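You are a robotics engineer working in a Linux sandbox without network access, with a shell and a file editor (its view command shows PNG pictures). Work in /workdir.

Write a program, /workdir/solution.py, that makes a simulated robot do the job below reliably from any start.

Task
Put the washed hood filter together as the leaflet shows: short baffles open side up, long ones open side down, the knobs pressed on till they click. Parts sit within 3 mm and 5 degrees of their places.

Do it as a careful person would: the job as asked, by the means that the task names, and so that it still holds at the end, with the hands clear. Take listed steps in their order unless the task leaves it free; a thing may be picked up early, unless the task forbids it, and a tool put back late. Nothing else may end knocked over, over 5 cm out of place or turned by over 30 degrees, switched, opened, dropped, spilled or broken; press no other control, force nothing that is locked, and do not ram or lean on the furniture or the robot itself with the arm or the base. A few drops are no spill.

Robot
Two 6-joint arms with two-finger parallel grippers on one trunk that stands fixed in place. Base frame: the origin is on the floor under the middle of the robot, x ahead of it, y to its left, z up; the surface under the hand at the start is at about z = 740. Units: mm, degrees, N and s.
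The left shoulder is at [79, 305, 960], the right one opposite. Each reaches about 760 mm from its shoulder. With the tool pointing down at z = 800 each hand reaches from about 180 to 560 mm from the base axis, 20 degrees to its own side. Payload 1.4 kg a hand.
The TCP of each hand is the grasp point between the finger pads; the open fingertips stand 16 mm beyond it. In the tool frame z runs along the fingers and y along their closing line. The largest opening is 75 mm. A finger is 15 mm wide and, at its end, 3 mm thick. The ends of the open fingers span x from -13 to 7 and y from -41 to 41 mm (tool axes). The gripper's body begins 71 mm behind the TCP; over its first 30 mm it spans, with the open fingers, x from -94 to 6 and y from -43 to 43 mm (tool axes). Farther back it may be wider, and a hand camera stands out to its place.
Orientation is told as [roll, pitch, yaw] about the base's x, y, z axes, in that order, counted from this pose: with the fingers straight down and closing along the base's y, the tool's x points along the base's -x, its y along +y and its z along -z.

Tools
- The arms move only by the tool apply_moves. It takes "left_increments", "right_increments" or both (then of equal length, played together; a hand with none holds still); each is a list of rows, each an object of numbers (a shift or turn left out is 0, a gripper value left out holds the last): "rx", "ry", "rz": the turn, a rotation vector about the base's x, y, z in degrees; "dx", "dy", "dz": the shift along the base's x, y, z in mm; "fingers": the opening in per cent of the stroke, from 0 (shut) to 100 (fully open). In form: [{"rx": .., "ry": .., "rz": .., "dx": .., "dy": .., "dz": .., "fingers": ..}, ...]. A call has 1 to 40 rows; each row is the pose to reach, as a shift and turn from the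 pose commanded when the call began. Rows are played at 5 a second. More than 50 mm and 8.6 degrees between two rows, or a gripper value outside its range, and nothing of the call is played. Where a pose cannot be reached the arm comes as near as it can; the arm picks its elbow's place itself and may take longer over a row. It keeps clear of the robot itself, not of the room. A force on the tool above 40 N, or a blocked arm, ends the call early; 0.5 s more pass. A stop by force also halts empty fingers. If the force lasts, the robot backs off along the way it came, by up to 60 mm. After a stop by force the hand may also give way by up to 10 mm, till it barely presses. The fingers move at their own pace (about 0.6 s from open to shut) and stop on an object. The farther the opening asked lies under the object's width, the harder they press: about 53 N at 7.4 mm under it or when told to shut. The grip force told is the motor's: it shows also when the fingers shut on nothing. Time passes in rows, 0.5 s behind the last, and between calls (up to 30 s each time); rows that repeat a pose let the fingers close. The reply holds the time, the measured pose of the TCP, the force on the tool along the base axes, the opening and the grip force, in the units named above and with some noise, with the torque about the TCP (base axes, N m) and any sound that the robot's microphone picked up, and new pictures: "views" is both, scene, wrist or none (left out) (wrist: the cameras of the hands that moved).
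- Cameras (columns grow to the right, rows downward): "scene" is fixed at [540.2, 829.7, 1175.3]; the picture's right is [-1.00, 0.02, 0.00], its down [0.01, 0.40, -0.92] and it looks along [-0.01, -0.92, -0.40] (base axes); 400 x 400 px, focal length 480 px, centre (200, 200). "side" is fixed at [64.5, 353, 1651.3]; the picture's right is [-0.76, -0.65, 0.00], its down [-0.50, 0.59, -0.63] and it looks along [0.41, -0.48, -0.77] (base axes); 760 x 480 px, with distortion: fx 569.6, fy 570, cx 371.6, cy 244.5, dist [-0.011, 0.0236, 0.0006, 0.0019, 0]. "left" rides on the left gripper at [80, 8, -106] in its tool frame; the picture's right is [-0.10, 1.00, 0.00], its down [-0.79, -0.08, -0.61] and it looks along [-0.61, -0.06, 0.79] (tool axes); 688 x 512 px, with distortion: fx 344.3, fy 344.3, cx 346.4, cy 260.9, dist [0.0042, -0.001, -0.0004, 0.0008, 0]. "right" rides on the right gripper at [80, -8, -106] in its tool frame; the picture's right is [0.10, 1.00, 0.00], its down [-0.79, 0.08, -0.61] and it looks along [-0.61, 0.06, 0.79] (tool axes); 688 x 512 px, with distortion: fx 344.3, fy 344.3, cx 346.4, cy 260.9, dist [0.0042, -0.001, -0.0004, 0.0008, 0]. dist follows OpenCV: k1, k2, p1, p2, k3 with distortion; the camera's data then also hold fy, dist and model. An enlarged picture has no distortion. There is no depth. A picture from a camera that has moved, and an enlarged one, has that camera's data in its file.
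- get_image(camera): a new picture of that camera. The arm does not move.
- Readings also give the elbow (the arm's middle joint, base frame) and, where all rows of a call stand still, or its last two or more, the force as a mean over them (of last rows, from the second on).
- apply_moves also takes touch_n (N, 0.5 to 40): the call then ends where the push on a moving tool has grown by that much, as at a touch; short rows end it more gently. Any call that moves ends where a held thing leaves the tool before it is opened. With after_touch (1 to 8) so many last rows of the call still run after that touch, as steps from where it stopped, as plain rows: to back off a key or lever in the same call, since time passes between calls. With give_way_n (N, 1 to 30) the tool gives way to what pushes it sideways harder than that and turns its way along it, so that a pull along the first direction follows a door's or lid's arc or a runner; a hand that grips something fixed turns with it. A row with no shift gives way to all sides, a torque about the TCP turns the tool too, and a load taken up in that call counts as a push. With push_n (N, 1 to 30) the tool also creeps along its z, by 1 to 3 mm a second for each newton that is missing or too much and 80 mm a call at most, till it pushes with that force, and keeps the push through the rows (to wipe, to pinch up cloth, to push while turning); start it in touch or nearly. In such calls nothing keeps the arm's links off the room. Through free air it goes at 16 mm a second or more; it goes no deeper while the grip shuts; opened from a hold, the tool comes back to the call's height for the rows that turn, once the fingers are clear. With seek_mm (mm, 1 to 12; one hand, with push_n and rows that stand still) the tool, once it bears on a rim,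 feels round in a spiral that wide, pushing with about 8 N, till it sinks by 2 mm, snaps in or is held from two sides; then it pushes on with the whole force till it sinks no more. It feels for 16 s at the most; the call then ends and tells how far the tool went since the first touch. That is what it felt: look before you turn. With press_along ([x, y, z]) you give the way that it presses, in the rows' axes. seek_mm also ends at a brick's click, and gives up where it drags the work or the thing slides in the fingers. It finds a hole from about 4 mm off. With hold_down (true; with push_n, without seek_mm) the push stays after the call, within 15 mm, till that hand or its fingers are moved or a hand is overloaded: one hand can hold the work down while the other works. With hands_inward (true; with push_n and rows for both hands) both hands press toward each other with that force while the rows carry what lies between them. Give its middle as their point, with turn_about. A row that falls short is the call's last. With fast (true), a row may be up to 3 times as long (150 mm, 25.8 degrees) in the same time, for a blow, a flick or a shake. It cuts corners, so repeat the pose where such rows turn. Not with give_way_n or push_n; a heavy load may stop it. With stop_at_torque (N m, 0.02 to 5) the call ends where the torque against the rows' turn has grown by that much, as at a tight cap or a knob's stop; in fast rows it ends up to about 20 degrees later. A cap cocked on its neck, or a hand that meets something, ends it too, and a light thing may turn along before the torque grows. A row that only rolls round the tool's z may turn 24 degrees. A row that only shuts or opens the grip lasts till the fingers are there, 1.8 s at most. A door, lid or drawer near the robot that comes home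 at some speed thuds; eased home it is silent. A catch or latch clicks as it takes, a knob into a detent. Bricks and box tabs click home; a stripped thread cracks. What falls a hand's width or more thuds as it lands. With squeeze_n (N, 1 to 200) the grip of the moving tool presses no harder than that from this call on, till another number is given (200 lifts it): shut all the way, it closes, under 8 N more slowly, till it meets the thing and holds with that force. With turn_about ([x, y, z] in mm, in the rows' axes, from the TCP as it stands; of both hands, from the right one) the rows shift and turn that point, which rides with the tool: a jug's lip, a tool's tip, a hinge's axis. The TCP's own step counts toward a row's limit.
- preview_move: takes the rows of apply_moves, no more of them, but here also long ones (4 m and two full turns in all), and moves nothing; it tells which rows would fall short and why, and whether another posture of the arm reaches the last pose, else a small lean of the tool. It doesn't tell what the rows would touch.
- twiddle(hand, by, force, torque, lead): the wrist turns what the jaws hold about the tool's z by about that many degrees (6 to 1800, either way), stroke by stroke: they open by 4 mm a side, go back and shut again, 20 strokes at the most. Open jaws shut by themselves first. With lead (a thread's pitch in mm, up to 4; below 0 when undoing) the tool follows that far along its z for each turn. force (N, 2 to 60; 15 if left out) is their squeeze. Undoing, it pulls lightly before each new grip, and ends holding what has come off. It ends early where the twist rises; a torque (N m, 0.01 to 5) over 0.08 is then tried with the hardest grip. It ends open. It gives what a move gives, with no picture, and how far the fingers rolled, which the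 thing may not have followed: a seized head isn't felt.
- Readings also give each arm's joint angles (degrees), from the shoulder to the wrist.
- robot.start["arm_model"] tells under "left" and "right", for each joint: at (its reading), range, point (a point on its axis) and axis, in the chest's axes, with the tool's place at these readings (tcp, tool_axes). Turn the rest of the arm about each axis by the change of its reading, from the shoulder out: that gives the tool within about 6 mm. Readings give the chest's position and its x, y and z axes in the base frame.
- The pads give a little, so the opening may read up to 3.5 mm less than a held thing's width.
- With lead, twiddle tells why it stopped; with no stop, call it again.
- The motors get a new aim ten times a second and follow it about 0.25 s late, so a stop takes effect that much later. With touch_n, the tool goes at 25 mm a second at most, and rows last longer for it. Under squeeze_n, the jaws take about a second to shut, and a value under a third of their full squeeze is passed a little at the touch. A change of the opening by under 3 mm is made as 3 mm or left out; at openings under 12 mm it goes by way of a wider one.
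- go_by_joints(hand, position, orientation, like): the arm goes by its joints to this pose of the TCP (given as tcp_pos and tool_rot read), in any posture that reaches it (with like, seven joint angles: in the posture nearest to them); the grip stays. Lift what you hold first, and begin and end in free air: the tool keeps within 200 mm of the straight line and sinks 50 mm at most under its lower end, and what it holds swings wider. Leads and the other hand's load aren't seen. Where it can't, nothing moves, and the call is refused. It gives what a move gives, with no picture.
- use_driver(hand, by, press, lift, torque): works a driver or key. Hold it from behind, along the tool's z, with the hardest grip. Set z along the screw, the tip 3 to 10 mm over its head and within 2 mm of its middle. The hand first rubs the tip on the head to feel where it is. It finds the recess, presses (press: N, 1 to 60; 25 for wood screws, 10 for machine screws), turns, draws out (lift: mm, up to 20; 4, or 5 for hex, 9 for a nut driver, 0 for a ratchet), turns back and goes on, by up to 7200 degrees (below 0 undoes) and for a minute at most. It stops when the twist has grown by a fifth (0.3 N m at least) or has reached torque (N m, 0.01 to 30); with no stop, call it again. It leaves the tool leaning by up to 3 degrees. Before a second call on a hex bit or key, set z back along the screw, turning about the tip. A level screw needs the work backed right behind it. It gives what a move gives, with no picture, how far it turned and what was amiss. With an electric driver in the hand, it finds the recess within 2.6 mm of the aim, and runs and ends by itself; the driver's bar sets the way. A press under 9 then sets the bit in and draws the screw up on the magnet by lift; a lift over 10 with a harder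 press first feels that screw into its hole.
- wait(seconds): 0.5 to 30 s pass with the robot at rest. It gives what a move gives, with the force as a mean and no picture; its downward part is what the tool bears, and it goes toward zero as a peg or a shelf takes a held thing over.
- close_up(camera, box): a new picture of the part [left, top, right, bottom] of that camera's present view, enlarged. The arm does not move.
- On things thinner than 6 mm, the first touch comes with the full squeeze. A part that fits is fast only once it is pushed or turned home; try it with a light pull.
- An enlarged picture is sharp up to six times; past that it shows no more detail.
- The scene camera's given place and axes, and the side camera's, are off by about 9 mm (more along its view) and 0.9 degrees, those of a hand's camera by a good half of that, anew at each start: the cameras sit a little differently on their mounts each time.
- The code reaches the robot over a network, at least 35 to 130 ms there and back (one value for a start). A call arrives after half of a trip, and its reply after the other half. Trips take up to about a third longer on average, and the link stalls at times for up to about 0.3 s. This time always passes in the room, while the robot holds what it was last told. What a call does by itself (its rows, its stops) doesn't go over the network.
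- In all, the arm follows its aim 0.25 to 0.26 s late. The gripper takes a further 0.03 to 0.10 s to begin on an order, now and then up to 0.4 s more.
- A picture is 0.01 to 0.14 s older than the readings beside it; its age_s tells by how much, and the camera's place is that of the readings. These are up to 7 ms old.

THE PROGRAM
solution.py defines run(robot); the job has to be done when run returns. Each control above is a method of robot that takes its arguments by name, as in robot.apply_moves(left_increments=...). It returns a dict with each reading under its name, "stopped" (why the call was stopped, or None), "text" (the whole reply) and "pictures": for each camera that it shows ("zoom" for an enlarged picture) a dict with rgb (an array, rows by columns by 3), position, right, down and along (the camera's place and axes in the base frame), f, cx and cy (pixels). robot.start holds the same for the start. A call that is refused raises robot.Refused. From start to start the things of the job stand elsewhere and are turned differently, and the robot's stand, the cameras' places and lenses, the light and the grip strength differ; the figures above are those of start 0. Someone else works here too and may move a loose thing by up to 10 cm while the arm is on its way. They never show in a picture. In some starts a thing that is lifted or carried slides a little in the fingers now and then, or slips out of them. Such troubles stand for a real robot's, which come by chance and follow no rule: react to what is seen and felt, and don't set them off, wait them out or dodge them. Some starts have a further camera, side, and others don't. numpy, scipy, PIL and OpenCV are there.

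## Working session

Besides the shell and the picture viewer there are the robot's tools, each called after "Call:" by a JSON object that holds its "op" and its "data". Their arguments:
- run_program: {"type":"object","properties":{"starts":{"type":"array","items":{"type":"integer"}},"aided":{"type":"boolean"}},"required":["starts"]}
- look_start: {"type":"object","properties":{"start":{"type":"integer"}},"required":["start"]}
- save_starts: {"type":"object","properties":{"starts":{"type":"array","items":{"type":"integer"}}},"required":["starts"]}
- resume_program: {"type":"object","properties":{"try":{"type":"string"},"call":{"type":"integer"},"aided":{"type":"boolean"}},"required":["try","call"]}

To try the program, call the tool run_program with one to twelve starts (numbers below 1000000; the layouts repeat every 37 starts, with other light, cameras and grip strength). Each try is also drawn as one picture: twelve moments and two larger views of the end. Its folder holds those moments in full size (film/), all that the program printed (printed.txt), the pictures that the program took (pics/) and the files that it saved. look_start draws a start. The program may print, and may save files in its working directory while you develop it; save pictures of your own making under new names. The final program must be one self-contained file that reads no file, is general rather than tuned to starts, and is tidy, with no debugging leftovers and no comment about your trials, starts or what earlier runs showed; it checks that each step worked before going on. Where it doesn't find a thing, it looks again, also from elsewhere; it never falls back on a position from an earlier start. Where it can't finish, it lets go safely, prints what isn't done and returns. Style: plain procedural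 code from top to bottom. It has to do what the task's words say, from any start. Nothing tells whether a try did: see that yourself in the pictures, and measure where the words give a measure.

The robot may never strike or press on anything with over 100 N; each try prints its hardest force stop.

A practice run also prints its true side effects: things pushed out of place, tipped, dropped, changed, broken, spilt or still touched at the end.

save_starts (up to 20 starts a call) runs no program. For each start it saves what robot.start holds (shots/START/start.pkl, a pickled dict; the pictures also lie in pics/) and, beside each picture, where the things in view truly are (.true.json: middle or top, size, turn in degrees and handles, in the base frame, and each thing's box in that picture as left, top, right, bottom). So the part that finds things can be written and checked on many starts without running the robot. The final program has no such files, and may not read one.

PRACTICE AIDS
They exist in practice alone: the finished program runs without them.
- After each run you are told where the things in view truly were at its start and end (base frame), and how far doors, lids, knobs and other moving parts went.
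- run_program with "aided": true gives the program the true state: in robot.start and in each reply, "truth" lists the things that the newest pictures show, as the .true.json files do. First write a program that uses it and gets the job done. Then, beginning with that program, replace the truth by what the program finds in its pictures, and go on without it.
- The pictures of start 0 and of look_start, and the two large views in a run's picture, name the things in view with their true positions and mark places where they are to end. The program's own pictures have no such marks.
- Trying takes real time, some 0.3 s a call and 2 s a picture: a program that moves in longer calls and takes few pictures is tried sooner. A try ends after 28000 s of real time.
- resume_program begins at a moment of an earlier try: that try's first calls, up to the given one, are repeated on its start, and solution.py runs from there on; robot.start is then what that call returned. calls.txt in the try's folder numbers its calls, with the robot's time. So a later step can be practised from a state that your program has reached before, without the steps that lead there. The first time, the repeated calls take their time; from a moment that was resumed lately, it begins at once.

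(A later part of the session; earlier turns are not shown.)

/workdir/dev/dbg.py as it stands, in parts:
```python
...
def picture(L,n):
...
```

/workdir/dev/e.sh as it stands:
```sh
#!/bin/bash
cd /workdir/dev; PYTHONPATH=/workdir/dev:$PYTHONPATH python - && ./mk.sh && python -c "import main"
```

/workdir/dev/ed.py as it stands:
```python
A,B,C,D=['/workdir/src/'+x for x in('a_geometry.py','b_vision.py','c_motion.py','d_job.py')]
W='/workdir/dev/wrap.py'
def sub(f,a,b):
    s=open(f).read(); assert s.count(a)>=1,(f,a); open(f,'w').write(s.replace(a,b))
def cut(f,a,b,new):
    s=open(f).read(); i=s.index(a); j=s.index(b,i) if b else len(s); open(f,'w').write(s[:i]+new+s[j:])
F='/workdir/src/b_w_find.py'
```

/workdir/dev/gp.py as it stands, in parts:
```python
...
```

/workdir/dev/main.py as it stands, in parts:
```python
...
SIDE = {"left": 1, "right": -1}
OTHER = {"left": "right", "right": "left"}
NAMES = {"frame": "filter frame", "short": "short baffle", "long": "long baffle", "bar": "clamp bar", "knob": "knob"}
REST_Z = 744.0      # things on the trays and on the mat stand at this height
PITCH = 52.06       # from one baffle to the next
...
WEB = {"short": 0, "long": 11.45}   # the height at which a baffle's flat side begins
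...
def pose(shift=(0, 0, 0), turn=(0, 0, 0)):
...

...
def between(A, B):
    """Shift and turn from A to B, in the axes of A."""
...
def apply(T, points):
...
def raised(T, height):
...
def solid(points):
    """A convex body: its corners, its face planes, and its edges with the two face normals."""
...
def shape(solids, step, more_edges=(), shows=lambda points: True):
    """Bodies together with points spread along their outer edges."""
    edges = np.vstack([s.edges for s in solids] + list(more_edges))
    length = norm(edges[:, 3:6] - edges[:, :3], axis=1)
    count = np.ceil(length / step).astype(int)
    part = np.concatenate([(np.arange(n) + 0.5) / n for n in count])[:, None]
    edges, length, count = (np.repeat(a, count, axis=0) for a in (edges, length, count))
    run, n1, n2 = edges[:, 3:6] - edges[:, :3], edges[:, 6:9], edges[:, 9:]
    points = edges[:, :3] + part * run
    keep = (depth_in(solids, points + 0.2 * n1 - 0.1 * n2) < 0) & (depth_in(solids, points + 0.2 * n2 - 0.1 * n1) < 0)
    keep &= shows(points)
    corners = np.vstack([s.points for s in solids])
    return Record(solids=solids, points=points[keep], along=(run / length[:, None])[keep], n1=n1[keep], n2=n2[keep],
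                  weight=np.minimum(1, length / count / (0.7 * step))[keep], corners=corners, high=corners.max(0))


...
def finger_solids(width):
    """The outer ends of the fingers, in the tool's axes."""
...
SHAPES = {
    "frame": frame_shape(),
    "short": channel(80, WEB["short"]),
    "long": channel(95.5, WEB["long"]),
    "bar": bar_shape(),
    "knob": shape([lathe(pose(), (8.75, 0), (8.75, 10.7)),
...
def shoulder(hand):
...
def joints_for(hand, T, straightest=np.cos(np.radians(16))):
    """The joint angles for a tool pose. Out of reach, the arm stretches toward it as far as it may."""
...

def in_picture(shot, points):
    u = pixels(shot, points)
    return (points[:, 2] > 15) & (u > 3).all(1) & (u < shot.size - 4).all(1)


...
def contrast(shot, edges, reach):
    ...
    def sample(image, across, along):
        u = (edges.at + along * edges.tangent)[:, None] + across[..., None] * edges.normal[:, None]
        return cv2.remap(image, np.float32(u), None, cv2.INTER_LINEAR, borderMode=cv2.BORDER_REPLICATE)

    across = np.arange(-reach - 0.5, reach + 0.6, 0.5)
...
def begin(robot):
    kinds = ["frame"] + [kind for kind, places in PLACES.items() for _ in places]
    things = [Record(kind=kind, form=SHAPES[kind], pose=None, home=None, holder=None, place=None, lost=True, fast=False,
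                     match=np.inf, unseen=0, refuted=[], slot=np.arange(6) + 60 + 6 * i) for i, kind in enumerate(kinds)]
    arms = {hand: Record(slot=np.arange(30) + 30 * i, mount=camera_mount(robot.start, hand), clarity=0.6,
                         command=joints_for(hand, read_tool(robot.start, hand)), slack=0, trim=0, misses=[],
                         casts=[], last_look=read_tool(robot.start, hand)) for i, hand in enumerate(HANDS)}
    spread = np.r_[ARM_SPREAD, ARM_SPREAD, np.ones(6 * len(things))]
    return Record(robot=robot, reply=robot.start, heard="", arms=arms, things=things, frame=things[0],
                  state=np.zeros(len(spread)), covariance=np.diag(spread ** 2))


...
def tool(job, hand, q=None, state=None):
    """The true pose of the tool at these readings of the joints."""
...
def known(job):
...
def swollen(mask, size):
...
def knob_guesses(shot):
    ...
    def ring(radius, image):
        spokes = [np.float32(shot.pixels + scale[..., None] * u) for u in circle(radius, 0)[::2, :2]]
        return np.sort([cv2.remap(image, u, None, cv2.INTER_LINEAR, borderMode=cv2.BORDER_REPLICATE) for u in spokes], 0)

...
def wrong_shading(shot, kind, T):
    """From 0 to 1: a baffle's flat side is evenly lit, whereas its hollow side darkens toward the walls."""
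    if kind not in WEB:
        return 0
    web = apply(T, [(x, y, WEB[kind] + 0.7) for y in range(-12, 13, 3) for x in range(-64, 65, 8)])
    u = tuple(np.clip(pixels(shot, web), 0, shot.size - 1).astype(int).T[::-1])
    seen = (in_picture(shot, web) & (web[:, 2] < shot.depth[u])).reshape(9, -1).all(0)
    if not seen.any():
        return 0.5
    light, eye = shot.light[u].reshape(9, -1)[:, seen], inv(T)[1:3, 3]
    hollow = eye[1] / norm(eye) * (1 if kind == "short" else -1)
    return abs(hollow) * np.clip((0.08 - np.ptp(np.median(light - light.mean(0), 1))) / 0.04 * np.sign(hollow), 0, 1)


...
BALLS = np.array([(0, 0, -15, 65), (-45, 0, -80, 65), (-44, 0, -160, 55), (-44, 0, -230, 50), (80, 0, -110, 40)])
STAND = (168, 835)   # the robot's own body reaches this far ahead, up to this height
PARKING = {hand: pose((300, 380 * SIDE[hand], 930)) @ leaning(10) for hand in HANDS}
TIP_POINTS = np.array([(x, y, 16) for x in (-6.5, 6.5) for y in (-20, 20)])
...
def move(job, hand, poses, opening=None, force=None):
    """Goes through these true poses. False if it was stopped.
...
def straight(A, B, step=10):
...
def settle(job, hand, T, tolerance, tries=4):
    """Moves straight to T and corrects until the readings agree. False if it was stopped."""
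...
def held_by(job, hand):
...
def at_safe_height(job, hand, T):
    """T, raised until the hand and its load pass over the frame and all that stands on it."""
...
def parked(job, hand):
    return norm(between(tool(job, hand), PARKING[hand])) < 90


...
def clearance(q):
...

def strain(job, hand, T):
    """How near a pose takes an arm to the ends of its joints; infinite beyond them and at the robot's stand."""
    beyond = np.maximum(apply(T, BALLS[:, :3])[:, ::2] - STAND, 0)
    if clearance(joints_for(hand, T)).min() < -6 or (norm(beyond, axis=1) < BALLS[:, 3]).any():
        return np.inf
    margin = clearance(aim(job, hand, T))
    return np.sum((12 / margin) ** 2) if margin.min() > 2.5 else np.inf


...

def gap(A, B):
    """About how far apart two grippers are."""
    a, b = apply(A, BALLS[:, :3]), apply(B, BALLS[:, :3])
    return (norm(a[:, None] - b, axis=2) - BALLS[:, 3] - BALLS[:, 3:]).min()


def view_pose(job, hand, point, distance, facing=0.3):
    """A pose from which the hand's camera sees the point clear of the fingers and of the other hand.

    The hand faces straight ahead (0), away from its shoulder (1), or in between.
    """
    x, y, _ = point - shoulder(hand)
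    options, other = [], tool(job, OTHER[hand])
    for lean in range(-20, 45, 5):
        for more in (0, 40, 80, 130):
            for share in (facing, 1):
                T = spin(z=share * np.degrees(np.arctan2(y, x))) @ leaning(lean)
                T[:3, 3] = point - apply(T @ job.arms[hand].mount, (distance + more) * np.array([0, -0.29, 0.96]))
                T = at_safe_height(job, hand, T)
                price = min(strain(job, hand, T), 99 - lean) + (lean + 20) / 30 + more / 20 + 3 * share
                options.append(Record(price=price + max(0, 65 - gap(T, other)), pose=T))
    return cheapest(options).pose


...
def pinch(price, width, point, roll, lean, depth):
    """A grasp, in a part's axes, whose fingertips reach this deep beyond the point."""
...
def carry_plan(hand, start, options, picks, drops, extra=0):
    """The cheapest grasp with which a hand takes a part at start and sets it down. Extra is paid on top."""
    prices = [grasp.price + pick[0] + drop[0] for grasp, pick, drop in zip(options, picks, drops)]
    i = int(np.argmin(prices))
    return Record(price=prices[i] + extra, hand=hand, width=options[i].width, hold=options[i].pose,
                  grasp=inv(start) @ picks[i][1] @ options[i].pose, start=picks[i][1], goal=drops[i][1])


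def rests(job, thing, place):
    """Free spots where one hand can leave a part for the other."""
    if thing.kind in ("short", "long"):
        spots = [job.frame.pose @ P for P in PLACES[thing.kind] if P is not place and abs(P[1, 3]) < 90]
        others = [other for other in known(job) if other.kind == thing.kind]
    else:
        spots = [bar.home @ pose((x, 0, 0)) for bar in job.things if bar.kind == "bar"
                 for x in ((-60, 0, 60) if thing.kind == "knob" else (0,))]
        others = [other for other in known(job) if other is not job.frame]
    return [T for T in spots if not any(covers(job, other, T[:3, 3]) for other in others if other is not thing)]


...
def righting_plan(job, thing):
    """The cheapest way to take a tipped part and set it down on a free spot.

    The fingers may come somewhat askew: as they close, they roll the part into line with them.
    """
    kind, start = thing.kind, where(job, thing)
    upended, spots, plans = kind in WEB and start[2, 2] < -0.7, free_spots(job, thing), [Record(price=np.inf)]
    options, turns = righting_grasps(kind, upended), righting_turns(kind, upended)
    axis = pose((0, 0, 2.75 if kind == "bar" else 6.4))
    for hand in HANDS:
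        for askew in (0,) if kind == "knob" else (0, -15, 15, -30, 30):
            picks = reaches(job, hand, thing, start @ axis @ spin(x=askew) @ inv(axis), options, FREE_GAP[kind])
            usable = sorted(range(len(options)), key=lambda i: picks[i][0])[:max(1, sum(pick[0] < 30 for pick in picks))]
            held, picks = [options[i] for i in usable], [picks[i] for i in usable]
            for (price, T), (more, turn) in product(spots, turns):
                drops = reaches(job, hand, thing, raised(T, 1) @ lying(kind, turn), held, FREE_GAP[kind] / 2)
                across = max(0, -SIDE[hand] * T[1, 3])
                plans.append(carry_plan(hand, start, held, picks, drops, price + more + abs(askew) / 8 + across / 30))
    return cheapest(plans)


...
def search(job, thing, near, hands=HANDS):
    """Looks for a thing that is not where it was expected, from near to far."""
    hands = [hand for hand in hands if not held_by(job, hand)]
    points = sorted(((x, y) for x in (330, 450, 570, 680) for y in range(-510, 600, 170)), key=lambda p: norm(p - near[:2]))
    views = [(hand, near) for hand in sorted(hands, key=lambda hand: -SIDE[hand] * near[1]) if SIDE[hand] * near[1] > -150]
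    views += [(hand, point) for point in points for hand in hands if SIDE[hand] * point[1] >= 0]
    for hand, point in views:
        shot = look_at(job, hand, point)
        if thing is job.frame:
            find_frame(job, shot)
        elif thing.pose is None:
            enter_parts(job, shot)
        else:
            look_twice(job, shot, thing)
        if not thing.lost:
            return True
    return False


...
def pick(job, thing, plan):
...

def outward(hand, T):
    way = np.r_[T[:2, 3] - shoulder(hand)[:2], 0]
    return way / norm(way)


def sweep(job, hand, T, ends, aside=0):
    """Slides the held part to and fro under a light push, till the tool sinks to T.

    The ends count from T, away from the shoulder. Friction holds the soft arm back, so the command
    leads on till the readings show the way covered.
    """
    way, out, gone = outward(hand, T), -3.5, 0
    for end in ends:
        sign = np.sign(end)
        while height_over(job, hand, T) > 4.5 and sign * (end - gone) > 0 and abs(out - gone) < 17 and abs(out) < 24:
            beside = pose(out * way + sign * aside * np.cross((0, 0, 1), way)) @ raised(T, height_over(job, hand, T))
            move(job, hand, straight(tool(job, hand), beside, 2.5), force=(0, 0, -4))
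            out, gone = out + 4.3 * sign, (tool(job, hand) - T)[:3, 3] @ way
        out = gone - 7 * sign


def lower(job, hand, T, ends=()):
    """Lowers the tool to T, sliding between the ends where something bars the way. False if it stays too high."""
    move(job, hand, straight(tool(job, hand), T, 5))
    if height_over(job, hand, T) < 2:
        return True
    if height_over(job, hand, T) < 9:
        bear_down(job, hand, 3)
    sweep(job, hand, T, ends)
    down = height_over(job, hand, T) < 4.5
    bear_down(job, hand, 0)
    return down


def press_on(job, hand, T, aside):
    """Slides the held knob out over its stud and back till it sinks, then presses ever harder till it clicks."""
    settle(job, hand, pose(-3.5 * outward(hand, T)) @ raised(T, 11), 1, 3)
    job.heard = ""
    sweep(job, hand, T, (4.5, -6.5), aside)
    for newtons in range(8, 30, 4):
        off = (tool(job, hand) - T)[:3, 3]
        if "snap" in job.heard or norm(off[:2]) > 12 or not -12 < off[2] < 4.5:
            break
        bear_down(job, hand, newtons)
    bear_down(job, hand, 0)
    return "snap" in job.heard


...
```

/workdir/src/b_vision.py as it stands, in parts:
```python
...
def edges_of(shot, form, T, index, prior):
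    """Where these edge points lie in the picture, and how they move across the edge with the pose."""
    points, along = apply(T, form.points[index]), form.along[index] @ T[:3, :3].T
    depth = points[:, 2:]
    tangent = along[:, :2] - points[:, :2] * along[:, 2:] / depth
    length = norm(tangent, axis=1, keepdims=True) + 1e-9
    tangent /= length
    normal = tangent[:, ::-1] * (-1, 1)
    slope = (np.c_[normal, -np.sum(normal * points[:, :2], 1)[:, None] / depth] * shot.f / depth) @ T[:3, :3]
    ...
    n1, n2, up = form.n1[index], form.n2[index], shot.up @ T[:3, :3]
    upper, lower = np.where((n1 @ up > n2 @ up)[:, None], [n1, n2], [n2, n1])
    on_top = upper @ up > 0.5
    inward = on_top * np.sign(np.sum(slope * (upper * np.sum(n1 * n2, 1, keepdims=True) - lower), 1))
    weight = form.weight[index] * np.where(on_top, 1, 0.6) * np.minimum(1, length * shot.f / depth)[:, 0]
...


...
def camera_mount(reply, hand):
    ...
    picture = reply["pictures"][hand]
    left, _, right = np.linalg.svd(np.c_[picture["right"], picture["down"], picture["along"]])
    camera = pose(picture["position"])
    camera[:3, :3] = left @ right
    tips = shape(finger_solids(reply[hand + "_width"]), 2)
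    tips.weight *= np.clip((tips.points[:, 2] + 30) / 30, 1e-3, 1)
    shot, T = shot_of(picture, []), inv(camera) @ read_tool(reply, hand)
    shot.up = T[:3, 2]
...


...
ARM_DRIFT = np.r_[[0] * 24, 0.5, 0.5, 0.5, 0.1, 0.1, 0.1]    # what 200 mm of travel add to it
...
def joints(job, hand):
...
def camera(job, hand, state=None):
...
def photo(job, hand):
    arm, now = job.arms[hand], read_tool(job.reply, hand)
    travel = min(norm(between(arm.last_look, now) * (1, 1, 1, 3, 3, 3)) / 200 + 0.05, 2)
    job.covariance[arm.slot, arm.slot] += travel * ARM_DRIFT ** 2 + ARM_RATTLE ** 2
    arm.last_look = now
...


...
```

```bash
cd /workdir && dev/e.sh <<'X'
from ed import *
# knob sweep along the line of sight
cut(D,'def outward(hand, T):','    way, out, gone =','''def away_from(point, T):
    way = np.r_[T[:2, 3] - point[:2], 0]
    return way / norm(way)


def sweep(job, hand, T, way, ends, aside=0):
    """Slides the held part to and fro under a light push, till the tool sinks to T.

    The ends count from T along the way. Friction holds the soft arm back, so the command leads on
    till the readings show the distance covered.
    """
''')
sub(D,'    way, out, gone = outward(hand, T), -3.5, 0\n','    out, gone = -3.5, 0\n')
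sub(D,'sweep(job, hand, T, ends)','sweep(job, hand, T, away_from(shoulder(hand), T), ends)')
sub(D,'''    """Slides the held knob out over its stud and back till it sinks, then presses ever harder till it clicks."""
    settle(job, hand, pose(-3.5 * outward(hand, T)) @ raised(T, 11), 1, 3)
''','''    """Slides the held knob over its stud till it sinks, then presses ever harder till it clicks.

    It slides along the camera's line of sight, where the pictures tell least.
    """
    way = away_from((T @ job.arms[hand].mount)[:3, 3], T)
    settle(job, hand, pose(-3.5 * way) @ raised(T, 11), 1, 3)
''')
sub(D,'sweep(job, hand, T, (4.5, -6.5), aside)','sweep(job, hand, T, way, (4.5, -6.5), aside)')
# keep clear of the other hand
sub(C,'pose((300, 380 * SIDE[hand], 930))','pose((290, 420 * SIDE[hand], 940))')
sub(C,'PARKING[hand])) < 90','PARKING[hand])) < 45')
sub(C,'''    """How near a pose takes an arm to the ends of its joints; infinite beyond them and at the robot's stand."""
    beyond = np.maximum(apply(T, BALLS[:, :3])[:, ::2] - STAND, 0)
    if clearance(joints_for(hand, T)).min() < -6 or (norm(beyond, axis=1) < BALLS[:, 3]).any():
        return np.inf
''','''    """How near a pose takes an arm to the ends of its joints.

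    Infinite beyond them, at the robot's stand, and where the other hand waits.
    """
    beyond = np.maximum(apply(T, BALLS[:, :3])[:, ::2] - STAND, 0)
    blocked = (norm(beyond, axis=1) < BALLS[:, 3]).any() or gap(T, PARKING[OTHER[hand]]) < 25
    if blocked or clearance(joints_for(hand, T)).min() < -6:
        return np.inf
''')
s=open(C).read(); i=s.index('def gap(A, B):'); j=s.index('def view_pose'); g=s[i:j]; s=s[:i]+s[j:]; s=s.replace('def strain(',g+'def strain('); open(C,'w').write(s)
X
awk 'length>120{print FILENAME":"FNR": "$0}' src/*.py
```

```text
src/b_vision.py:247:                      match=np.inf, unseen=0, refuted=[], slot=np.arange(6) + 60 + 6 * i) for i, kind in enumerate(kinds)]
src/b_w_find.py:32:     shot.stray = (shot.colour < 0.17) & (shot.light > np.median(shot.light) - 0.3) & ~swollen(np.isfinite(shot.depth), 7)
src/b_w_find.py:48:         return np.sort([cv2.remap(image, u, None, cv2.INTER_LINEAR, borderMode=cv2.BORDER_REPLICATE) for u in spokes], 0)
src/c_motion.py:221:         return [pinch(1 - depth / 6, 21, (0, 0, 12), 0, lean, depth) for lean in range(-165, 181, 15) for depth in (3, 6)]
src/c_motion.py:224:         return [pinch(abs(lean) / 30, 5.5, (0, 0, 2.75), roll, lean, 2) for roll in (-90, 90) for lean in (-15, 0, 15, 30)]
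src/c_motion.py:240:     swept = {width: [solid(np.vstack([a.points, b.points])) for a, b in zip(finger_solids(width), finger_solids(width + spare))]
src/c_motion.py:291:     """How a part may be turned when it is let go, each with a price: so that it falls upright, or else onto its side."""
src/c_motion.py:325:             usable = sorted(range(len(options)), key=lambda i: picks[i][0])[:max(1, sum(pick[0] < 30 for pick in picks))]
src/d_job.py:25:     points = sorted(((x, y) for x in (330, 450, 570, 680) for y in range(-510, 600, 170)), key=lambda p: norm(p - near[:2]))
src/d_job.py:26:     views = [(hand, near) for hand in sorted(hands, key=lambda hand: -SIDE[hand] * near[1]) if SIDE[hand] * near[1] > -150]
src/d_job.py:53:             beside = [t.pose[1, 3] for t in known(job) if t.kind in ("short", "long") and (t.pose[1, 3] - y) * SIDE[hand] > 0]
src/d_job.py:113:     move(job, hand, straight(tool(job, hand), out) + [raised(out, 18), at_safe_height(job, hand, pose(back) @ raised(out, 18))])
src/d_job.py:149:             if norm(off[:2]) < 1.2 and -1.5 < off[2] < 5 and abs(off[5]) * thing.form.high[0] < 70 and norm(off[3:5]) < 2.5:
```

```bash
cd /workdir && dev/e.sh <<'X'
from ed import *
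cut(B,'    things = [Record(kind=kind, form=SHAPES[kind]','    arms = {hand:','''    things = [Record(kind=kind, form=SHAPES[kind], slot=np.arange(6) + 60 + 6 * i, pose=None, home=None, holder=None,
                     place=None, lost=True, fast=False, match=np.inf, unseen=0, refuted=[])
              for i, kind in enumerate(kinds)]
''')
sub(F,'''    shot.stray = (shot.colour < 0.17) & (shot.light > np.median(shot.light) - 0.3) & ~swollen(np.isfinite(shot.depth), 7)
''','''    metal = (shot.colour < 0.17) & (shot.light > np.median(shot.light) - 0.3)
    shot.stray = metal & ~swollen(np.isfinite(shot.depth), 7)
''')
sub(F,'np.sort([cv2.remap(image, u, None, cv2.INTER_LINEAR, borderMode=cv2.BORDER_REPLICATE) for u in spokes], 0)','np.sort([values_at(image, u) for u in spokes], 0)')
sub(F,'spokes = [np.float32(shot.pixels + scale[..., None] * u) for u','spokes = [shot.pixels + scale[..., None] * u for u')
sub(B,'        return cv2.remap(image, np.float32(u), None, cv2.INTER_LINEAR, borderMode=cv2.BORDER_REPLICATE)\n','        return values_at(image, u)\n')
sub(B,'def in_picture(shot, points):','''def values_at(image, u):
    return cv2.remap(image, np.float32(u), None, cv2.INTER_LINEAR, borderMode=cv2.BORDER_REPLICATE)


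def in_picture(shot, points):''')
sub(C,'''        return [pinch(1 - depth / 6, 21, (0, 0, 12), 0, lean, depth) for lean in range(-165, 181, 15) for depth in (3, 6)]''','''        return [pinch(1 - depth / 6, 21, (0, 0, 12), 0, lean, depth)
                for lean in range(-165, 181, 15) for depth in (3, 6)]''')
sub(C,'''        return [pinch(abs(lean) / 30, 5.5, (0, 0, 2.75), roll, lean, 2) for roll in (-90, 90) for lean in (-15, 0, 15, 30)]''','''        return [pinch(abs(lean) / 30, 5.5, (0, 0, 2.75), roll, lean, 2)
                for roll in (-90, 90) for lean in (-15, 0, 15, 30)]''')
sub(C,'''    swept = {width: [solid(np.vstack([a.points, b.points])) for a, b in zip(finger_solids(width), finger_solids(width + spare))]
''','''    swept = {width: [solid(np.vstack([a.points, b.points]))
                     for a, b in zip(finger_solids(width), finger_solids(width + spare))]
''')
sub(C,'"""How a part may be turned when it is let go, each with a price: so that it falls upright, or else onto its side."""','"""How a part may be turned when it is let go, each with a price: to fall upright, or else onto its side."""')
sub(C,'''            usable = sorted(range(len(options)), key=lambda i: picks[i][0])[:max(1, sum(pick[0] < 30 for pick in picks))]
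''','''            prices = np.array([pick[0] for pick in picks])
            usable = np.argsort(prices, kind="stable")[:max(1, (prices < 30).sum())]
''')
sub(D,'''    points = sorted(((x, y) for x in (330, 450, 570, 680) for y in range(-510, 600, 170)), key=lambda p: norm(p - near[:2]))
    views = [(hand, near) for hand in sorted(hands, key=lambda hand: -SIDE[hand] * near[1]) if SIDE[hand] * near[1] > -150]
''','''    points = sorted(product((330, 450, 570, 680), range(-510, 600, 170)), key=lambda p: norm(p - near[:2]))
    views = [(hand, near) for hand in hands if SIDE[hand] * near[1] > -150]
''')
sub(D,'''    hands = [hand for hand in hands if not held_by(job, hand)]
''','''    hands = sorted((hand for hand in hands if not held_by(job, hand)), key=lambda hand: -SIDE[hand] * near[1])
''')
sub(D,'''            beside = [t.pose[1, 3] for t in known(job) if t.kind in ("short", "long") and (t.pose[1, 3] - y) * SIDE[hand] > 0]''','''            beside = [t.pose[1, 3] for t in known(job) if t.kind in WEB and (t.pose[1, 3] - y) * SIDE[hand] > 0]''')
sub(D,'''    move(job, hand, straight(tool(job, hand), out) + [raised(out, 18), at_safe_height(job, hand, pose(back) @ raised(out, 18))])
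''','''    up = raised(out, 18)
    move(job, hand, straight(tool(job, hand), out) + [up, at_safe_height(job, hand, pose(back) @ up)])
''')
sub(D,'''            if norm(off[:2]) < 1.2 and -1.5 < off[2] < 5 and abs(off[5]) * thing.form.high[0] < 70 and norm(off[3:5]) < 2.5:
''','''            square = abs(off[5]) * thing.form.high[0] < 70 and norm(off[3:5]) < 2.5
            if square and norm(off[:2]) < 1.2 and -1.5 < off[2] < 5:
''')
s=open(C).read().replace('thing.kind in ("short", "long")','thing.kind in BAFFLES').replace('kind in WEB','kind in BAFFLES'); open(C,'w').write(s)
s=open(D).read().replace('kind in ("short", "long")','kind in BAFFLES').replace('kind in WEB','kind in BAFFLES'); open(D,'w').write(s)
sub(F,'kind not in WEB','kind not in BAFFLES')
sub(A,'REST_Z = 744.0','BAFFLES = ("short", "long")\nREST_Z = 744.0')
X
awk 'length>120{print FILENAME":"FNR": "$0}' src/*.py
python - <<'X'
import ast,re
s=open('/workdir/dev/main.py').read(); t=ast.parse(s)
names=[n.name for n in t.body if isinstance(n,ast.FunctionDef)]+[x.id for n in t.body if isinstance(n,ast.Assign) for tg in n.targets for x in ast.walk(tg) if isinstance(x,ast.Name)]
print('unused',[n for n in names if len(re.findall(r'\b'+n+r'\b',s))<2], 'dups',[n for n in set(names) if names.count(n)>1])
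for f in ast.walk(t):
    if isinstance(f,ast.FunctionDef):
        st={x.id for x in ast.walk(f) if isinstance(x,ast.Name) and isinstance(x.ctx,ast.Store)}|{a.arg for a in f.args.args}
        ld={x.id for x in ast.walk(f) if isinstance(x,ast.Name) and isinstance(x.ctx,ast.Load)}
        if st-ld-{'_'}: print(f.name,st-ld-{'_'})
        sh=(st&set(names))
        if sh: print('shadow',f.name,sh)
X
```

```text
unused [] dups []
shadow shape {'run'}
shadow edges_of {'lower'}
shadow camera_mount {'camera'}
shadow photo {'travel'}
shadow carry_plan {'pick'}
shadow righting_plan {'pick'}
```

```bash
cd /workdir && dev/e.sh <<'X'
from ed import *
sub(A,'    run, n1, n2 = edges','    span, n1, n2 = edges'); sub(A,'part * run','part * span'); sub(A,'along=(run / length','along=(span / length')
sub(B,'    upper, lower = np.where','    upper, other = np.where'); sub(B,'keepdims=True) - lower)','keepdims=True) - other)')
sub(B,'''    camera = pose(picture["position"])
    camera[:3, :3] = left @ right''','''    eye = pose(picture["position"])
    eye[:3, :3] = left @ right'''); sub(B,'inv(camera) @ read_tool','inv(eye) @ read_tool')
sub(B,'    travel = min(norm(between(arm.last_look','    moved = min(norm(between(arm.last_look'); sub(B,'+= travel * ARM_DRIFT','+= moved * ARM_DRIFT')
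sub(C,'grasp.price + pick[0] + drop[0] for grasp, pick, drop in zip(options, picks, drops)','grasp.price + take + drop for grasp, (take, _), (drop, _) in zip(options, picks, drops)')
sub(C,'np.array([pick[0] for pick in picks])','np.array([price for price, _ in picks])')
X
awk 'length>120{print FILENAME":"FNR": "$0}' src/*.py; grep -n "outward" src/*.py; python - <<'X'
import sys; sys.path.insert(0,'/workdir/dev'); import main as m, numpy as np
np.set_printoptions(precision=1,suppress=True)
for h in m.HANDS: print(m.joints_for(h,m.PARKING[h]), m.clearance(m.joints_for(h,m.PARKING[h])))
X
```

```text
[26.1 -1.8 24.5 58.3 -4.4 25.8] [113.9  86.2  60.5  29.7  83.6  92.2]
[-26.1  -1.8  24.5  58.3   4.4 -25.8] [113.9  86.2  60.5  29.7  83.6  92.2]
```

Call:
{"op": "run_program", "data": {"starts": [123,89,128,121,129,130,125,127], "aided": true}}

```text
start 123: the program ran to its end; ended at 645 s after 396 calls; force stops 0; side effects: none; picture: runs/033_start123/film.png
truly, at the start (base frame, mm): filter frame middle [548.0, 109.0, 763.0], turned -91.0 degrees; short baffle middle [363.0, 441.0, 750.0], turned 1.0 degrees; short baffle middle [426.0, 445.0, 750.0], turned -1.0 degrees; short baffle middle [489.0, 441.0, 750.0], turned 1.0 degrees; short baffle middle [552.0, 444.0, 750.0], turned -1.0 degrees; short baffle middle [615.0, 440.0, 750.0], turned 1.0 degrees; long baffle middle [388.0, -248.0, 750.0], turned -6.0 degrees; long baffle middle [451.0, -250.0, 750.0], turned -4.0 degrees; long baffle middle [513.0, -260.0, 750.0], turned -6.0 degrees; long baffle middle [576.0, -261.0, 750.0], turned -4.0 degrees; clamp bar middle [307.0, 118.0, 762.0], turned -85.0 degrees; clamp bar middle [355.0, 122.0, 762.0], turned -85.0 degrees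; black snap knob middle [332.0, -160.0, 754.0], turned -95.0 degrees; black snap knob middle [327.0, -214.0, 754.0], turned -95.0 degrees; black snap knob middle [323.0, -268.0, 754.0], turned -95.0 degrees; black snap knob middle [318.0, -322.0, 754.0], turned -95.0 degrees
truly, at the end (base frame, mm): filter frame middle [548.0, 110.0, 763.0], turned -91.0 degrees; short baffle middle [547.0, 6.0, 754.0], turned -90.0 degrees; short baffle middle [548.0, 57.0, 754.0], turned -91.0 degrees; short baffle middle [549.0, 109.0, 754.0], turned -91.0 degrees; short baffle middle [550.0, 161.0, 754.0], turned -91.0 degrees; short baffle middle [549.0, 213.0, 754.0], turned -91.0 degrees; long baffle middle [550.0, 188.0, 760.0], turned 89.0 degrees; long baffle middle [549.0, 135.0, 760.0], turned -91.0 degrees; long baffle middle [548.0, 84.0, 760.0], turned -91.0 degrees; long baffle middle [548.0, 32.0, 760.0], turned -90.0 degrees; clamp bar middle [637.0, 108.0, 785.0], turned -90.0 degrees; clamp bar middle [460.0, 110.0, 785.0], turned -91.0 degrees; black snap knob middle [458.0, -21.0, 784.0], turned -95.0 degrees; black snap knob middle [635.0, -23.0, 784.0], turned -140.0 degrees; black snap knob middle [461.0, 243.0, 784.0], turned -78.0 degrees; black snap knob middle [638.0, 241.0, 784.0], turned -5.0 degrees
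The filter is assembled.
res +++++++++++++++ calls 396 real 1121 in calls 966 cpu 118

start 89: the program ran to its end; ended at 613 s after 393 calls; force stops 0; side effects: none; picture: runs/033_start89/film.png
truly, at the start (base frame, mm): filter frame middle [524.0, 114.0, 763.0], turned -88.0 degrees; short baffle middle [335.0, 435.0, 750.0], turned 5.0 degrees; short baffle middle [397.0, 443.0, 750.0], turned 3.0 degrees; short baffle middle [461.0, 443.0, 750.0], turned 5.0 degrees; short baffle middle [523.0, 451.0, 750.0], turned 3.0 degrees; short baffle middle [586.0, 452.0, 750.0], turned 5.0 degrees; long baffle middle [387.0, -265.0, 750.0], turned 9.0 degrees; long baffle middle [448.0, -250.0, 750.0], turned 11.0 degrees; long baffle middle [511.0, -242.0, 750.0], turned 9.0 degrees; long baffle middle [572.0, -227.0, 750.0], turned 11.0 degrees; clamp bar middle [297.0, 115.0, 762.0], turned -90.0 degrees; clamp bar middle [345.0, 115.0, 762.0], turned -90.0 degrees; black snap knob middle [310.0, -194.0, 754.0], turned -80.0 degrees; black snap knob middle [320.0, -247.0, 754.0], turned -80.0 degrees; black snap knob middle [329.0, -301.0, 754.0], turned -80.0 degrees; black snap knob middle [339.0, -354.0, 754.0], turned -80.0 degrees
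truly, at the end (base frame, mm): filter frame middle [524.0, 114.0, 763.0], turned -88.0 degrees; short baffle middle [527.0, 10.0, 754.0], turned -88.0 degrees; short baffle middle [526.0, 62.0, 754.0], turned -88.0 degrees; short baffle middle [525.0, 114.0, 754.0], turned -88.0 degrees; short baffle middle [523.0, 166.0, 754.0], turned -88.0 degrees; short baffle middle [521.0, 218.0, 754.0], turned 92.0 degrees; long baffle middle [522.0, 192.0, 760.0], turned 92.0 degrees; long baffle middle [524.0, 140.0, 760.0], turned 92.0 degrees; long baffle middle [525.0, 87.0, 760.0], turned -88.0 degrees; long baffle middle [527.0, 36.0, 760.0], turned 92.0 degrees; clamp bar middle [612.0, 117.0, 785.0], turned -88.0 degrees; clamp bar middle [436.0, 111.0, 785.0], turned -88.0 degrees; black snap knob middle [608.0, 249.0, 784.0], turned -33.0 degrees; black snap knob middle [432.0, 243.0, 784.0], turned -62.0 degrees; black snap knob middle [617.0, -15.0, 784.0], turned 12.0 degrees; black snap knob middle [440.0, -21.0, 784.0], turned 12.0 degrees
The filter is assembled.
res +++++++++++++++ calls 393 real 1014 in calls 887 cpu 95

start 128: the program ran to its end; ended at 636 s after 406 calls; force stops 0; side effects: none; picture: runs/033_start128/film.png
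truly, at the start (base frame, mm): filter frame middle [526.0, 146.0, 763.0], turned -89.0 degrees; short baffle middle [335.0, 474.0, 750.0], turned 10.0 degrees; short baffle middle [396.0, 487.0, 750.0], turned 8.0 degrees; short baffle middle [459.0, 493.0, 750.0], turned 10.0 degrees; short baffle middle [521.0, 507.0, 750.0], turned 8.0 degrees; short baffle middle [584.0, 512.0, 750.0], turned 10.0 degrees; long baffle middle [410.0, -203.0, 750.0], turned -3.0 degrees; long baffle middle [473.0, -201.0, 750.0], turned -1.0 degrees; long baffle middle [536.0, -206.0, 750.0], turned -3.0 degrees; long baffle middle [599.0, -204.0, 750.0], turned -1.0 degrees; clamp bar middle [294.0, 144.0, 762.0], turned -92.0 degrees; clamp bar middle [342.0, 142.0, 762.0], turned -92.0 degrees; black snap knob middle [349.0, -118.0, 754.0], turned -92.0 degrees; black snap knob middle [348.0, -172.0, 754.0], turned -92.0 degrees; black snap knob middle [347.0, -226.0, 754.0], turned -92.0 degrees; black snap knob middle [345.0, -280.0, 754.0], turned -92.0 degrees
truly, at the end (base frame, mm): filter frame middle [527.0, 146.0, 763.0], turned -89.0 degrees; short baffle middle [527.0, 43.0, 754.0], turned -89.0 degrees; short baffle middle [528.0, 94.0, 754.0], turned -90.0 degrees; short baffle middle [527.0, 146.0, 754.0], turned -89.0 degrees; short baffle middle [527.0, 198.0, 754.0], turned -89.0 degrees; short baffle middle [525.0, 250.0, 754.0], turned -89.0 degrees; long baffle middle [526.0, 225.0, 760.0], turned 91.0 degrees; long baffle middle [527.0, 172.0, 760.0], turned 91.0 degrees; long baffle middle [527.0, 121.0, 760.0], turned -89.0 degrees; long baffle middle [527.0, 68.0, 760.0], turned -89.0 degrees; clamp bar middle [615.0, 148.0, 785.0], turned -89.0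 degrees; clamp bar middle [438.0, 146.0, 785.0], turned -89.0 degrees; black snap knob middle [440.0, 13.0, 784.0], turned -76.0 degrees; black snap knob middle [617.0, 16.0, 784.0], turned -61.0 degrees; black snap knob middle [436.0, 277.0, 784.0], turned -75.0 degrees; black snap knob middle [613.0, 280.0, 784.0], turned -59.0 degrees
The filter is assembled.
res +++++++++++++++ calls 406 real 1058 in calls 894 cpu 121

start 121: the program ran to its end; ended at 805 s after 536 calls; force stops 0; side effects: none; picture: runs/033_start121/film.png
truly, at the start (base frame, mm): filter frame middle [548.0, 40.0, 763.0], turned -91.0 degrees; short baffle middle [378.0, 388.0, 750.0], turned 1.0 degrees; short baffle middle [441.0, 392.0, 750.0], turned -1.0 degrees; short baffle middle [504.0, 388.0, 750.0], turned 1.0 degrees; short baffle middle [567.0, 392.0, 750.0], turned -1.0 degrees; short baffle middle [630.0, 388.0, 750.0], turned 1.0 degrees; long baffle middle [381.0, -295.0, 750.0], turned 0.0 degrees; long baffle middle [444.0, -290.0, 750.0], turned 2.0 degrees; long baffle middle [507.0, -293.0, 750.0], turned 0.0 degrees; long baffle middle [570.0, -288.0, 750.0], turned 2.0 degrees; clamp bar middle [299.0, 59.0, 762.0], turned -94.0 degrees; clamp bar middle [347.0, 55.0, 762.0], turned -94.0 degrees; black snap knob middle [316.0, -213.0, 754.0], turned -89.0 degrees; black snap knob middle [317.0, -267.0, 754.0], turned -89.0 degrees; black snap knob middle [318.0, -321.0, 754.0], turned -89.0 degrees; black snap knob middle [319.0, -375.0, 754.0], turned -89.0 degrees
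truly, at the end (base frame, mm): filter frame middle [548.0, 40.0, 763.0], turned -91.0 degrees; short baffle middle [545.0, -65.0, 754.0], turned -91.0 degrees; short baffle middle [548.0, -13.0, 754.0], turned -91.0 degrees; short baffle middle [549.0, 40.0, 754.0], turned -91.0 degrees; short baffle middle [550.0, 91.0, 754.0], turned -91.0 degrees; short baffle middle [550.0, 144.0, 754.0], turned -92.0 degrees; long baffle middle [550.0, 118.0, 760.0], turned 88.0 degrees; long baffle middle [549.0, 66.0, 760.0], turned 89.0 degrees; long baffle middle [547.0, 13.0, 760.0], turned 89.0 degrees; long baffle middle [547.0, -38.0, 760.0], turned 88.0 degrees; clamp bar middle [637.0, 37.0, 785.0], turned -91.0 degrees; clamp bar middle [459.0, 41.0, 785.0], turned -91.0 degrees; black snap knob middle [640.0, 170.0, 784.0], turned -47.0 degrees; black snap knob middle [463.0, 174.0, 784.0], turned -47.0 degrees; black snap knob middle [634.0, -94.0, 784.0], turned 0.0 degrees; black snap knob middle [457.0, -90.0, 784.0], turned -1.0 degrees
The filter is assembled.
res ++++++++++++++++ calls 536 real 1328 in calls 1148 cpu 137

start 129: the program ran to its end; ended at 809 s after 472 calls; force stops 0; side effects: none; picture: runs/033_start129/film.png
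truly, at the start (base frame, mm): filter frame middle [587.0, 82.0, 763.0], turned -104.0 degrees; short baffle middle [361.0, 430.0, 750.0], turned 4.0 degrees; short baffle middle [423.0, 438.0, 750.0], turned 2.0 degrees; short baffle middle [486.0, 437.0, 750.0], turned 4.0 degrees; short baffle middle [549.0, 445.0, 750.0], turned 2.0 degrees; short baffle middle [612.0, 445.0, 750.0], turned 4.0 degrees; long baffle middle [463.0, -235.0, 750.0], turned -5.0 degrees; long baffle middle [526.0, -235.0, 750.0], turned -3.0 degrees; long baffle middle [589.0, -244.0, 750.0], turned -5.0 degrees; long baffle middle [652.0, -244.0, 750.0], turned -3.0 degrees; clamp bar middle [343.0, 92.0, 762.0], turned -92.0 degrees; clamp bar middle [391.0, 90.0, 762.0], turned -92.0 degrees; black snap knob middle [405.0, -148.0, 754.0], turned -94.0 degrees; black snap knob middle [402.0, -202.0, 754.0], turned -94.0 degrees; black snap knob middle [398.0, -256.0, 754.0], turned -94.0 degrees; black snap knob middle [395.0, -310.0, 754.0], turned -94.0 degrees
truly, at the end (base frame, mm): filter frame middle [588.0, 82.0, 763.0], turned -104.0 degrees; short baffle middle [563.0, -20.0, 754.0], turned -104.0 degrees; short baffle middle [575.0, 32.0, 754.0], turned -104.0 degrees; short baffle middle [588.0, 81.0, 754.0], turned -104.0 degrees; short baffle middle [601.0, 132.0, 754.0], turned -104.0 degrees; short baffle middle [613.0, 183.0, 754.0], turned -104.0 degrees; long baffle middle [606.0, 158.0, 760.0], turned 76.0 degrees; long baffle middle [593.0, 107.0, 760.0], turned -104.0 degrees; long baffle middle [581.0, 57.0, 760.0], turned -104.0 degrees; long baffle middle [569.0, 7.0, 760.0], turned -104.0 degrees; clamp bar middle [674.0, 61.0, 785.0], turned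 -104.0 degrees; clamp bar middle [502.0, 103.0, 785.0], turned -104.0 degrees; black snap knob middle [470.0, -25.0, 784.0], turned -92.0 degrees; black snap knob middle [642.0, -67.0, 784.0], turned -47.0 degrees; black snap knob middle [533.0, 231.0, 784.0], turned -47.0 degrees; black snap knob middle [705.0, 189.0, 784.0], turned 13.0 degrees
The filter is assembled.
res +++++++++++++++ calls 472 real 1298 in calls 1099 cpu 161

start 130: the program ran to its end; ended at 709 s after 432 calls; force stops 0; side effects: none; picture: runs/033_start130/film.png
truly, at the start (base frame, mm): filter frame middle [562.0, 0.0, 763.0], turned -90.0 degrees; short baffle middle [440.0, 368.0, 750.0], turned -3.0 degrees; short baffle middle [503.0, 368.0, 750.0], turned -5.0 degrees; short baffle middle [565.0, 359.0, 750.0], turned -3.0 degrees; short baffle middle [628.0, 358.0, 750.0], turned -5.0 degrees; short baffle middle [691.0, 350.0, 750.0], turned -3.0 degrees; long baffle middle [440.0, -364.0, 750.0], turned -7.0 degrees; long baffle middle [503.0, -367.0, 750.0], turned -5.0 degrees; long baffle middle [565.0, -378.0, 750.0], turned -7.0 degrees; long baffle middle [628.0, -380.0, 750.0], turned -5.0 degrees; clamp bar middle [352.0, 4.0, 762.0], turned -89.0 degrees; clamp bar middle [400.0, 5.0, 762.0], turned -89.0 degrees; black snap knob middle [386.0, -275.0, 754.0], turned -96.0 degrees; black snap knob middle [380.0, -329.0, 754.0], turned -96.0 degrees; black snap knob middle [374.0, -383.0, 754.0], turned -96.0 degrees; black snap knob middle [369.0, -436.0, 754.0], turned -96.0 degrees
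truly, at the end (base frame, mm): filter frame middle [562.0, 0.0, 763.0], turned -90.0 degrees; short baffle middle [562.0, -104.0, 754.0], turned -90.0 degrees; short baffle middle [562.0, -52.0, 754.0], turned -90.0 degrees; short baffle middle [562.0, 0.0, 754.0], turned -90.0 degrees; short baffle middle [563.0, 51.0, 754.0], turned -90.0 degrees; short baffle middle [562.0, 104.0, 754.0], turned -90.0 degrees; long baffle middle [562.0, 78.0, 760.0], turned -90.0 degrees; long baffle middle [562.0, 26.0, 760.0], turned 90.0 degrees; long baffle middle [563.0, -27.0, 760.0], turned -90.0 degrees; long baffle middle [562.0, -78.0, 760.0], turned 90.0 degrees; clamp bar middle [651.0, -1.0, 785.0], turned -90.0 degrees; clamp bar middle [474.0, 1.0, 785.0], turned -90.0 degrees; black snap knob middle [474.0, -132.0, 784.0], turned -81.0 degrees; black snap knob middle [651.0, -132.0, 784.0], turned -140.0 degrees; black snap knob middle [474.0, 132.0, 784.0], turned -99.0 degrees; black snap knob middle [651.0, 132.0, 784.0], turned -20.0 degrees
The filter is assembled.
res +++++++++++++++ calls 432 real 1131 in calls 938 cpu 144

start 125: the program ran to its end; ended at 827 s after 507 calls; force stops 0; side effects: none; picture: runs/033_start125/film.png
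truly, at the start (base frame, mm): filter frame middle [623.0, 96.0, 763.0], turned -89.0 degrees; short baffle middle [423.0, 432.0, 750.0], turned 12.0 degrees; short baffle middle [484.0, 448.0, 750.0], turned 10.0 degrees; short baffle middle [547.0, 456.0, 750.0], turned 12.0 degrees; short baffle middle [608.0, 472.0, 750.0], turned 10.0 degrees; short baffle middle [670.0, 480.0, 750.0], turned 12.0 degrees; long baffle middle [504.0, -270.0, 750.0], turned 2.0 degrees; long baffle middle [567.0, -263.0, 750.0], turned 4.0 degrees; long baffle middle [630.0, -264.0, 750.0], turned 2.0 degrees; long baffle middle [692.0, -257.0, 750.0], turned 4.0 degrees; clamp bar middle [394.0, 121.0, 762.0], turned -88.0 degrees; clamp bar middle [442.0, 123.0, 762.0], turned -88.0 degrees; black snap knob middle [437.0, -191.0, 754.0], turned -87.0 degrees; black snap knob middle [439.0, -245.0, 754.0], turned -87.0 degrees; black snap knob middle [442.0, -299.0, 754.0], turned -87.0 degrees; black snap knob middle [445.0, -353.0, 754.0], turned -87.0 degrees
truly, at the end (base frame, mm): filter frame middle [598.0, 89.0, 763.0], turned -89.0 degrees; short baffle middle [600.0, -15.0, 754.0], turned -89.0 degrees; short baffle middle [599.0, 37.0, 754.0], turned -89.0 degrees; short baffle middle [597.0, 89.0, 754.0], turned -89.0 degrees; short baffle middle [596.0, 141.0, 754.0], turned -89.0 degrees; short baffle middle [596.0, 193.0, 754.0], turned -89.0 degrees; long baffle middle [596.0, 168.0, 760.0], turned -89.0 degrees; long baffle middle [598.0, 115.0, 760.0], turned -89.0 degrees; long baffle middle [597.0, 63.0, 760.0], turned -89.0 degrees; long baffle middle [599.0, 11.0, 760.0], turned -89.0 degrees; clamp bar middle [685.0, 91.0, 785.0], turned -89.0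 degrees; clamp bar middle [509.0, 88.0, 785.0], turned -89.0 degrees; black snap knob middle [683.0, 223.0, 784.0], turned -40.0 degrees; black snap knob middle [506.0, 219.0, 784.0], turned -41.0 degrees; black snap knob middle [689.0, -41.0, 784.0], turned -114.0 degrees; black snap knob middle [512.0, -45.0, 784.0], turned -55.0 degrees
The filter is assembled.
res +++++++++++++++ calls 507 real 1239 in calls 1011 cpu 181

start 127: the program ran to its end; ended at 555 s after 365 calls; force stops 0; side effects: none; picture: runs/033_start127/film.png
truly, at the start (base frame, mm): filter frame middle [537.0, -51.0, 763.0], turned -88.0 degrees; short baffle middle [346.0, 271.0, 750.0], turned 6.0 degrees; short baffle middle [408.0, 281.0, 750.0], turned 4.0 degrees; short baffle middle [471.0, 282.0, 750.0], turned 6.0 degrees; short baffle middle [534.0, 292.0, 750.0], turned 4.0 degrees; short baffle middle [597.0, 293.0, 750.0], turned 6.0 degrees; long baffle middle [422.0, -378.0, 750.0], turned -1.0 degrees; long baffle middle [485.0, -374.0, 750.0], turned 1.0 degrees; long baffle middle [548.0, -379.0, 750.0], turned -1.0 degrees; long baffle middle [611.0, -375.0, 750.0], turned 1.0 degrees; clamp bar middle [315.0, -60.0, 762.0], turned -94.0 degrees; clamp bar middle [363.0, -63.0, 762.0], turned -94.0 degrees; black snap knob middle [360.0, -294.0, 754.0], turned -90.0 degrees; black snap knob middle [360.0, -348.0, 754.0], turned -90.0 degrees; black snap knob middle [359.0, -402.0, 754.0], turned -90.0 degrees; black snap knob middle [359.0, -456.0, 754.0], turned -90.0 degrees
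truly, at the end (base frame, mm): filter frame middle [537.0, -51.0, 763.0], turned -88.0 degrees; short baffle middle [541.0, -155.0, 754.0], turned -88.0 degrees; short baffle middle [540.0, -103.0, 754.0], turned 93.0 degrees; short baffle middle [537.0, -51.0, 754.0], turned 93.0 degrees; short baffle middle [536.0, 0.0, 754.0], turned 92.0 degrees; short baffle middle [533.0, 53.0, 754.0], turned 92.0 degrees; long baffle middle [534.0, 27.0, 760.0], turned 92.0 degrees; long baffle middle [537.0, -26.0, 760.0], turned 92.0 degrees; long baffle middle [539.0, -77.0, 760.0], turned 92.0 degrees; long baffle middle [540.0, -129.0, 760.0], turned 92.0 degrees; clamp bar middle [625.0, -48.0, 785.0], turned -88.0 degrees; clamp bar middle [449.0, -56.0, 785.0], turned -87.0 degrees; black snap knob middle [455.0, -187.0, 784.0], turned -74.0 degrees; black snap knob middle [631.0, -179.0, 784.0], turned -118.0 degrees; black snap knob middle [444.0, 77.0, 784.0], turned -29.0 degrees; black snap knob middle [620.0, 84.0, 784.0], turned 17.0 degrees
The filter is assembled.
res +++++++++++++++ calls 365 real 1029 in calls 893 cpu 97
```

```bash
cd /workdir && cp dev/main.py dev/good_033.py; for d in runs/033_start*; do echo "== $d"; grep -E "pressed False|picked False|lined False|lowered False|SEARCH [^f]|STOP|TEXT [^h]|INJECT|REVIEW.*False" $d/trace.txt | cut -c1-170 | head -24; done; python dev/gp.py 033
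```

```text
== runs/033_start121
 113  SEARCH short2 near [537.  385.  743.9]
 137    lowered False [-6.7  2.  11.5] F=[1.4, -0.6, -1.8]
 151    lowered False [-1.9 -0.6  9.8] F=[5.6, -2.8, -0.9]
 165    lowered False [-0.8  2.2  9.2] F=[-9.0, 3.1, -0.7]
 179    lowered False [-1.8 -1.7 10.9] F=[3.2, -1.2, -1.0]
 409 REVIEW bar False [-0.3 -0.9  1.1]
 409  SEARCH bar11 near [463.9  39.9 763.3]
== runs/033_start123
  52    STOP stopped in row 4 (left hand): the held thing left the tool; the commanded pose is now the measured one
  52  SEARCH short2 near [415.8 451.8 804.4]
 119  SEARCH short3 near [604.6 448.2 743.8]
== runs/033_start125
  43    STOP stopped in row 2 (left hand): the arm was blocked (hand on something outside); the commanded pose is now the measured one
 113  SEARCH short4 near [546.8 477.5 743.8]
 147  SEARCH short5 near [522.1 465.7 743.8]
 277  SEARCH long8 near [ 518.5 -256.   744.2]
 312  SEARCH long9 near [ 512.6 -258.7  743.9]
== runs/033_start127
 186  SEARCH long9 near [ 528.5 -379.1  744. ]
== runs/033_start128
 114  SEARCH short3 near [504.6 507.5 743.9]
 204  SEARCH long9 near [ 530.3 -196.4  744. ]
 260    lowered False [11.1 -0.6 15.4] F=[-0.8, -1.1, -2.4]
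== runs/033_start129
  70    lined False [-0.1  0.4  3.  -0.   0.1 -0.2] sd [0.7 0.3 0.7 0.4 0.6 0.2]
 129  SEARCH short3 near [526.  440.6 744.2]
 159    lowered False [-2.   0.6  9.9] F=[4.6, -1.4, -1.4]
 173   picked False w=51.2
 173  SEARCH long6 near [ 447.5 -234.5  744. ]
 267  SEARCH long9 near [ 561.8 -241.6  743.6]
== runs/033_start130
 105  SEARCH short3 near [574.7 367.5 744. ]
 138  SEARCH short1 near [544.4 361.6 743.4]
 226  SEARCH long9 near [ 551.8 -370.1  744.2]
== runs/033_start89
 180   picked False w=50.9
 180  SEARCH long8 near [ 498.6 -246.3  744. ]
 380    pressed False [-5.2 -4.2 11.6] F=[5.7, 4.3, -2.8]
s/033_start121 59 363 [626.  43. 852.] [ 528. -162.  945.] n<40: 0
s/033_start123 50 324 [ 306. -264.  823.] [ 285. -421.  936.] n<40: 0
s/033_start125 56 367 [668.  93. 865.] [ 563. -107.  943.] n<40: 0
s/033_start127 49 234 [511. 146. 903.] [610. -47. 856.] n<40: 0
s/033_start128 58 306 [ 334. -270.  816.] [ 282. -421.  938.] n<40: 0
s/033_start129 48 343 [495.  93. 817.] [395. -88. 882.] n<40: 0
s/033_start130 43 282 [514. 188. 928.] [630.   2. 865.] n<40: 0
ns/033_start89 55 253 [608. 109. 832.] [509. -91. 902.] n<40: 0
```

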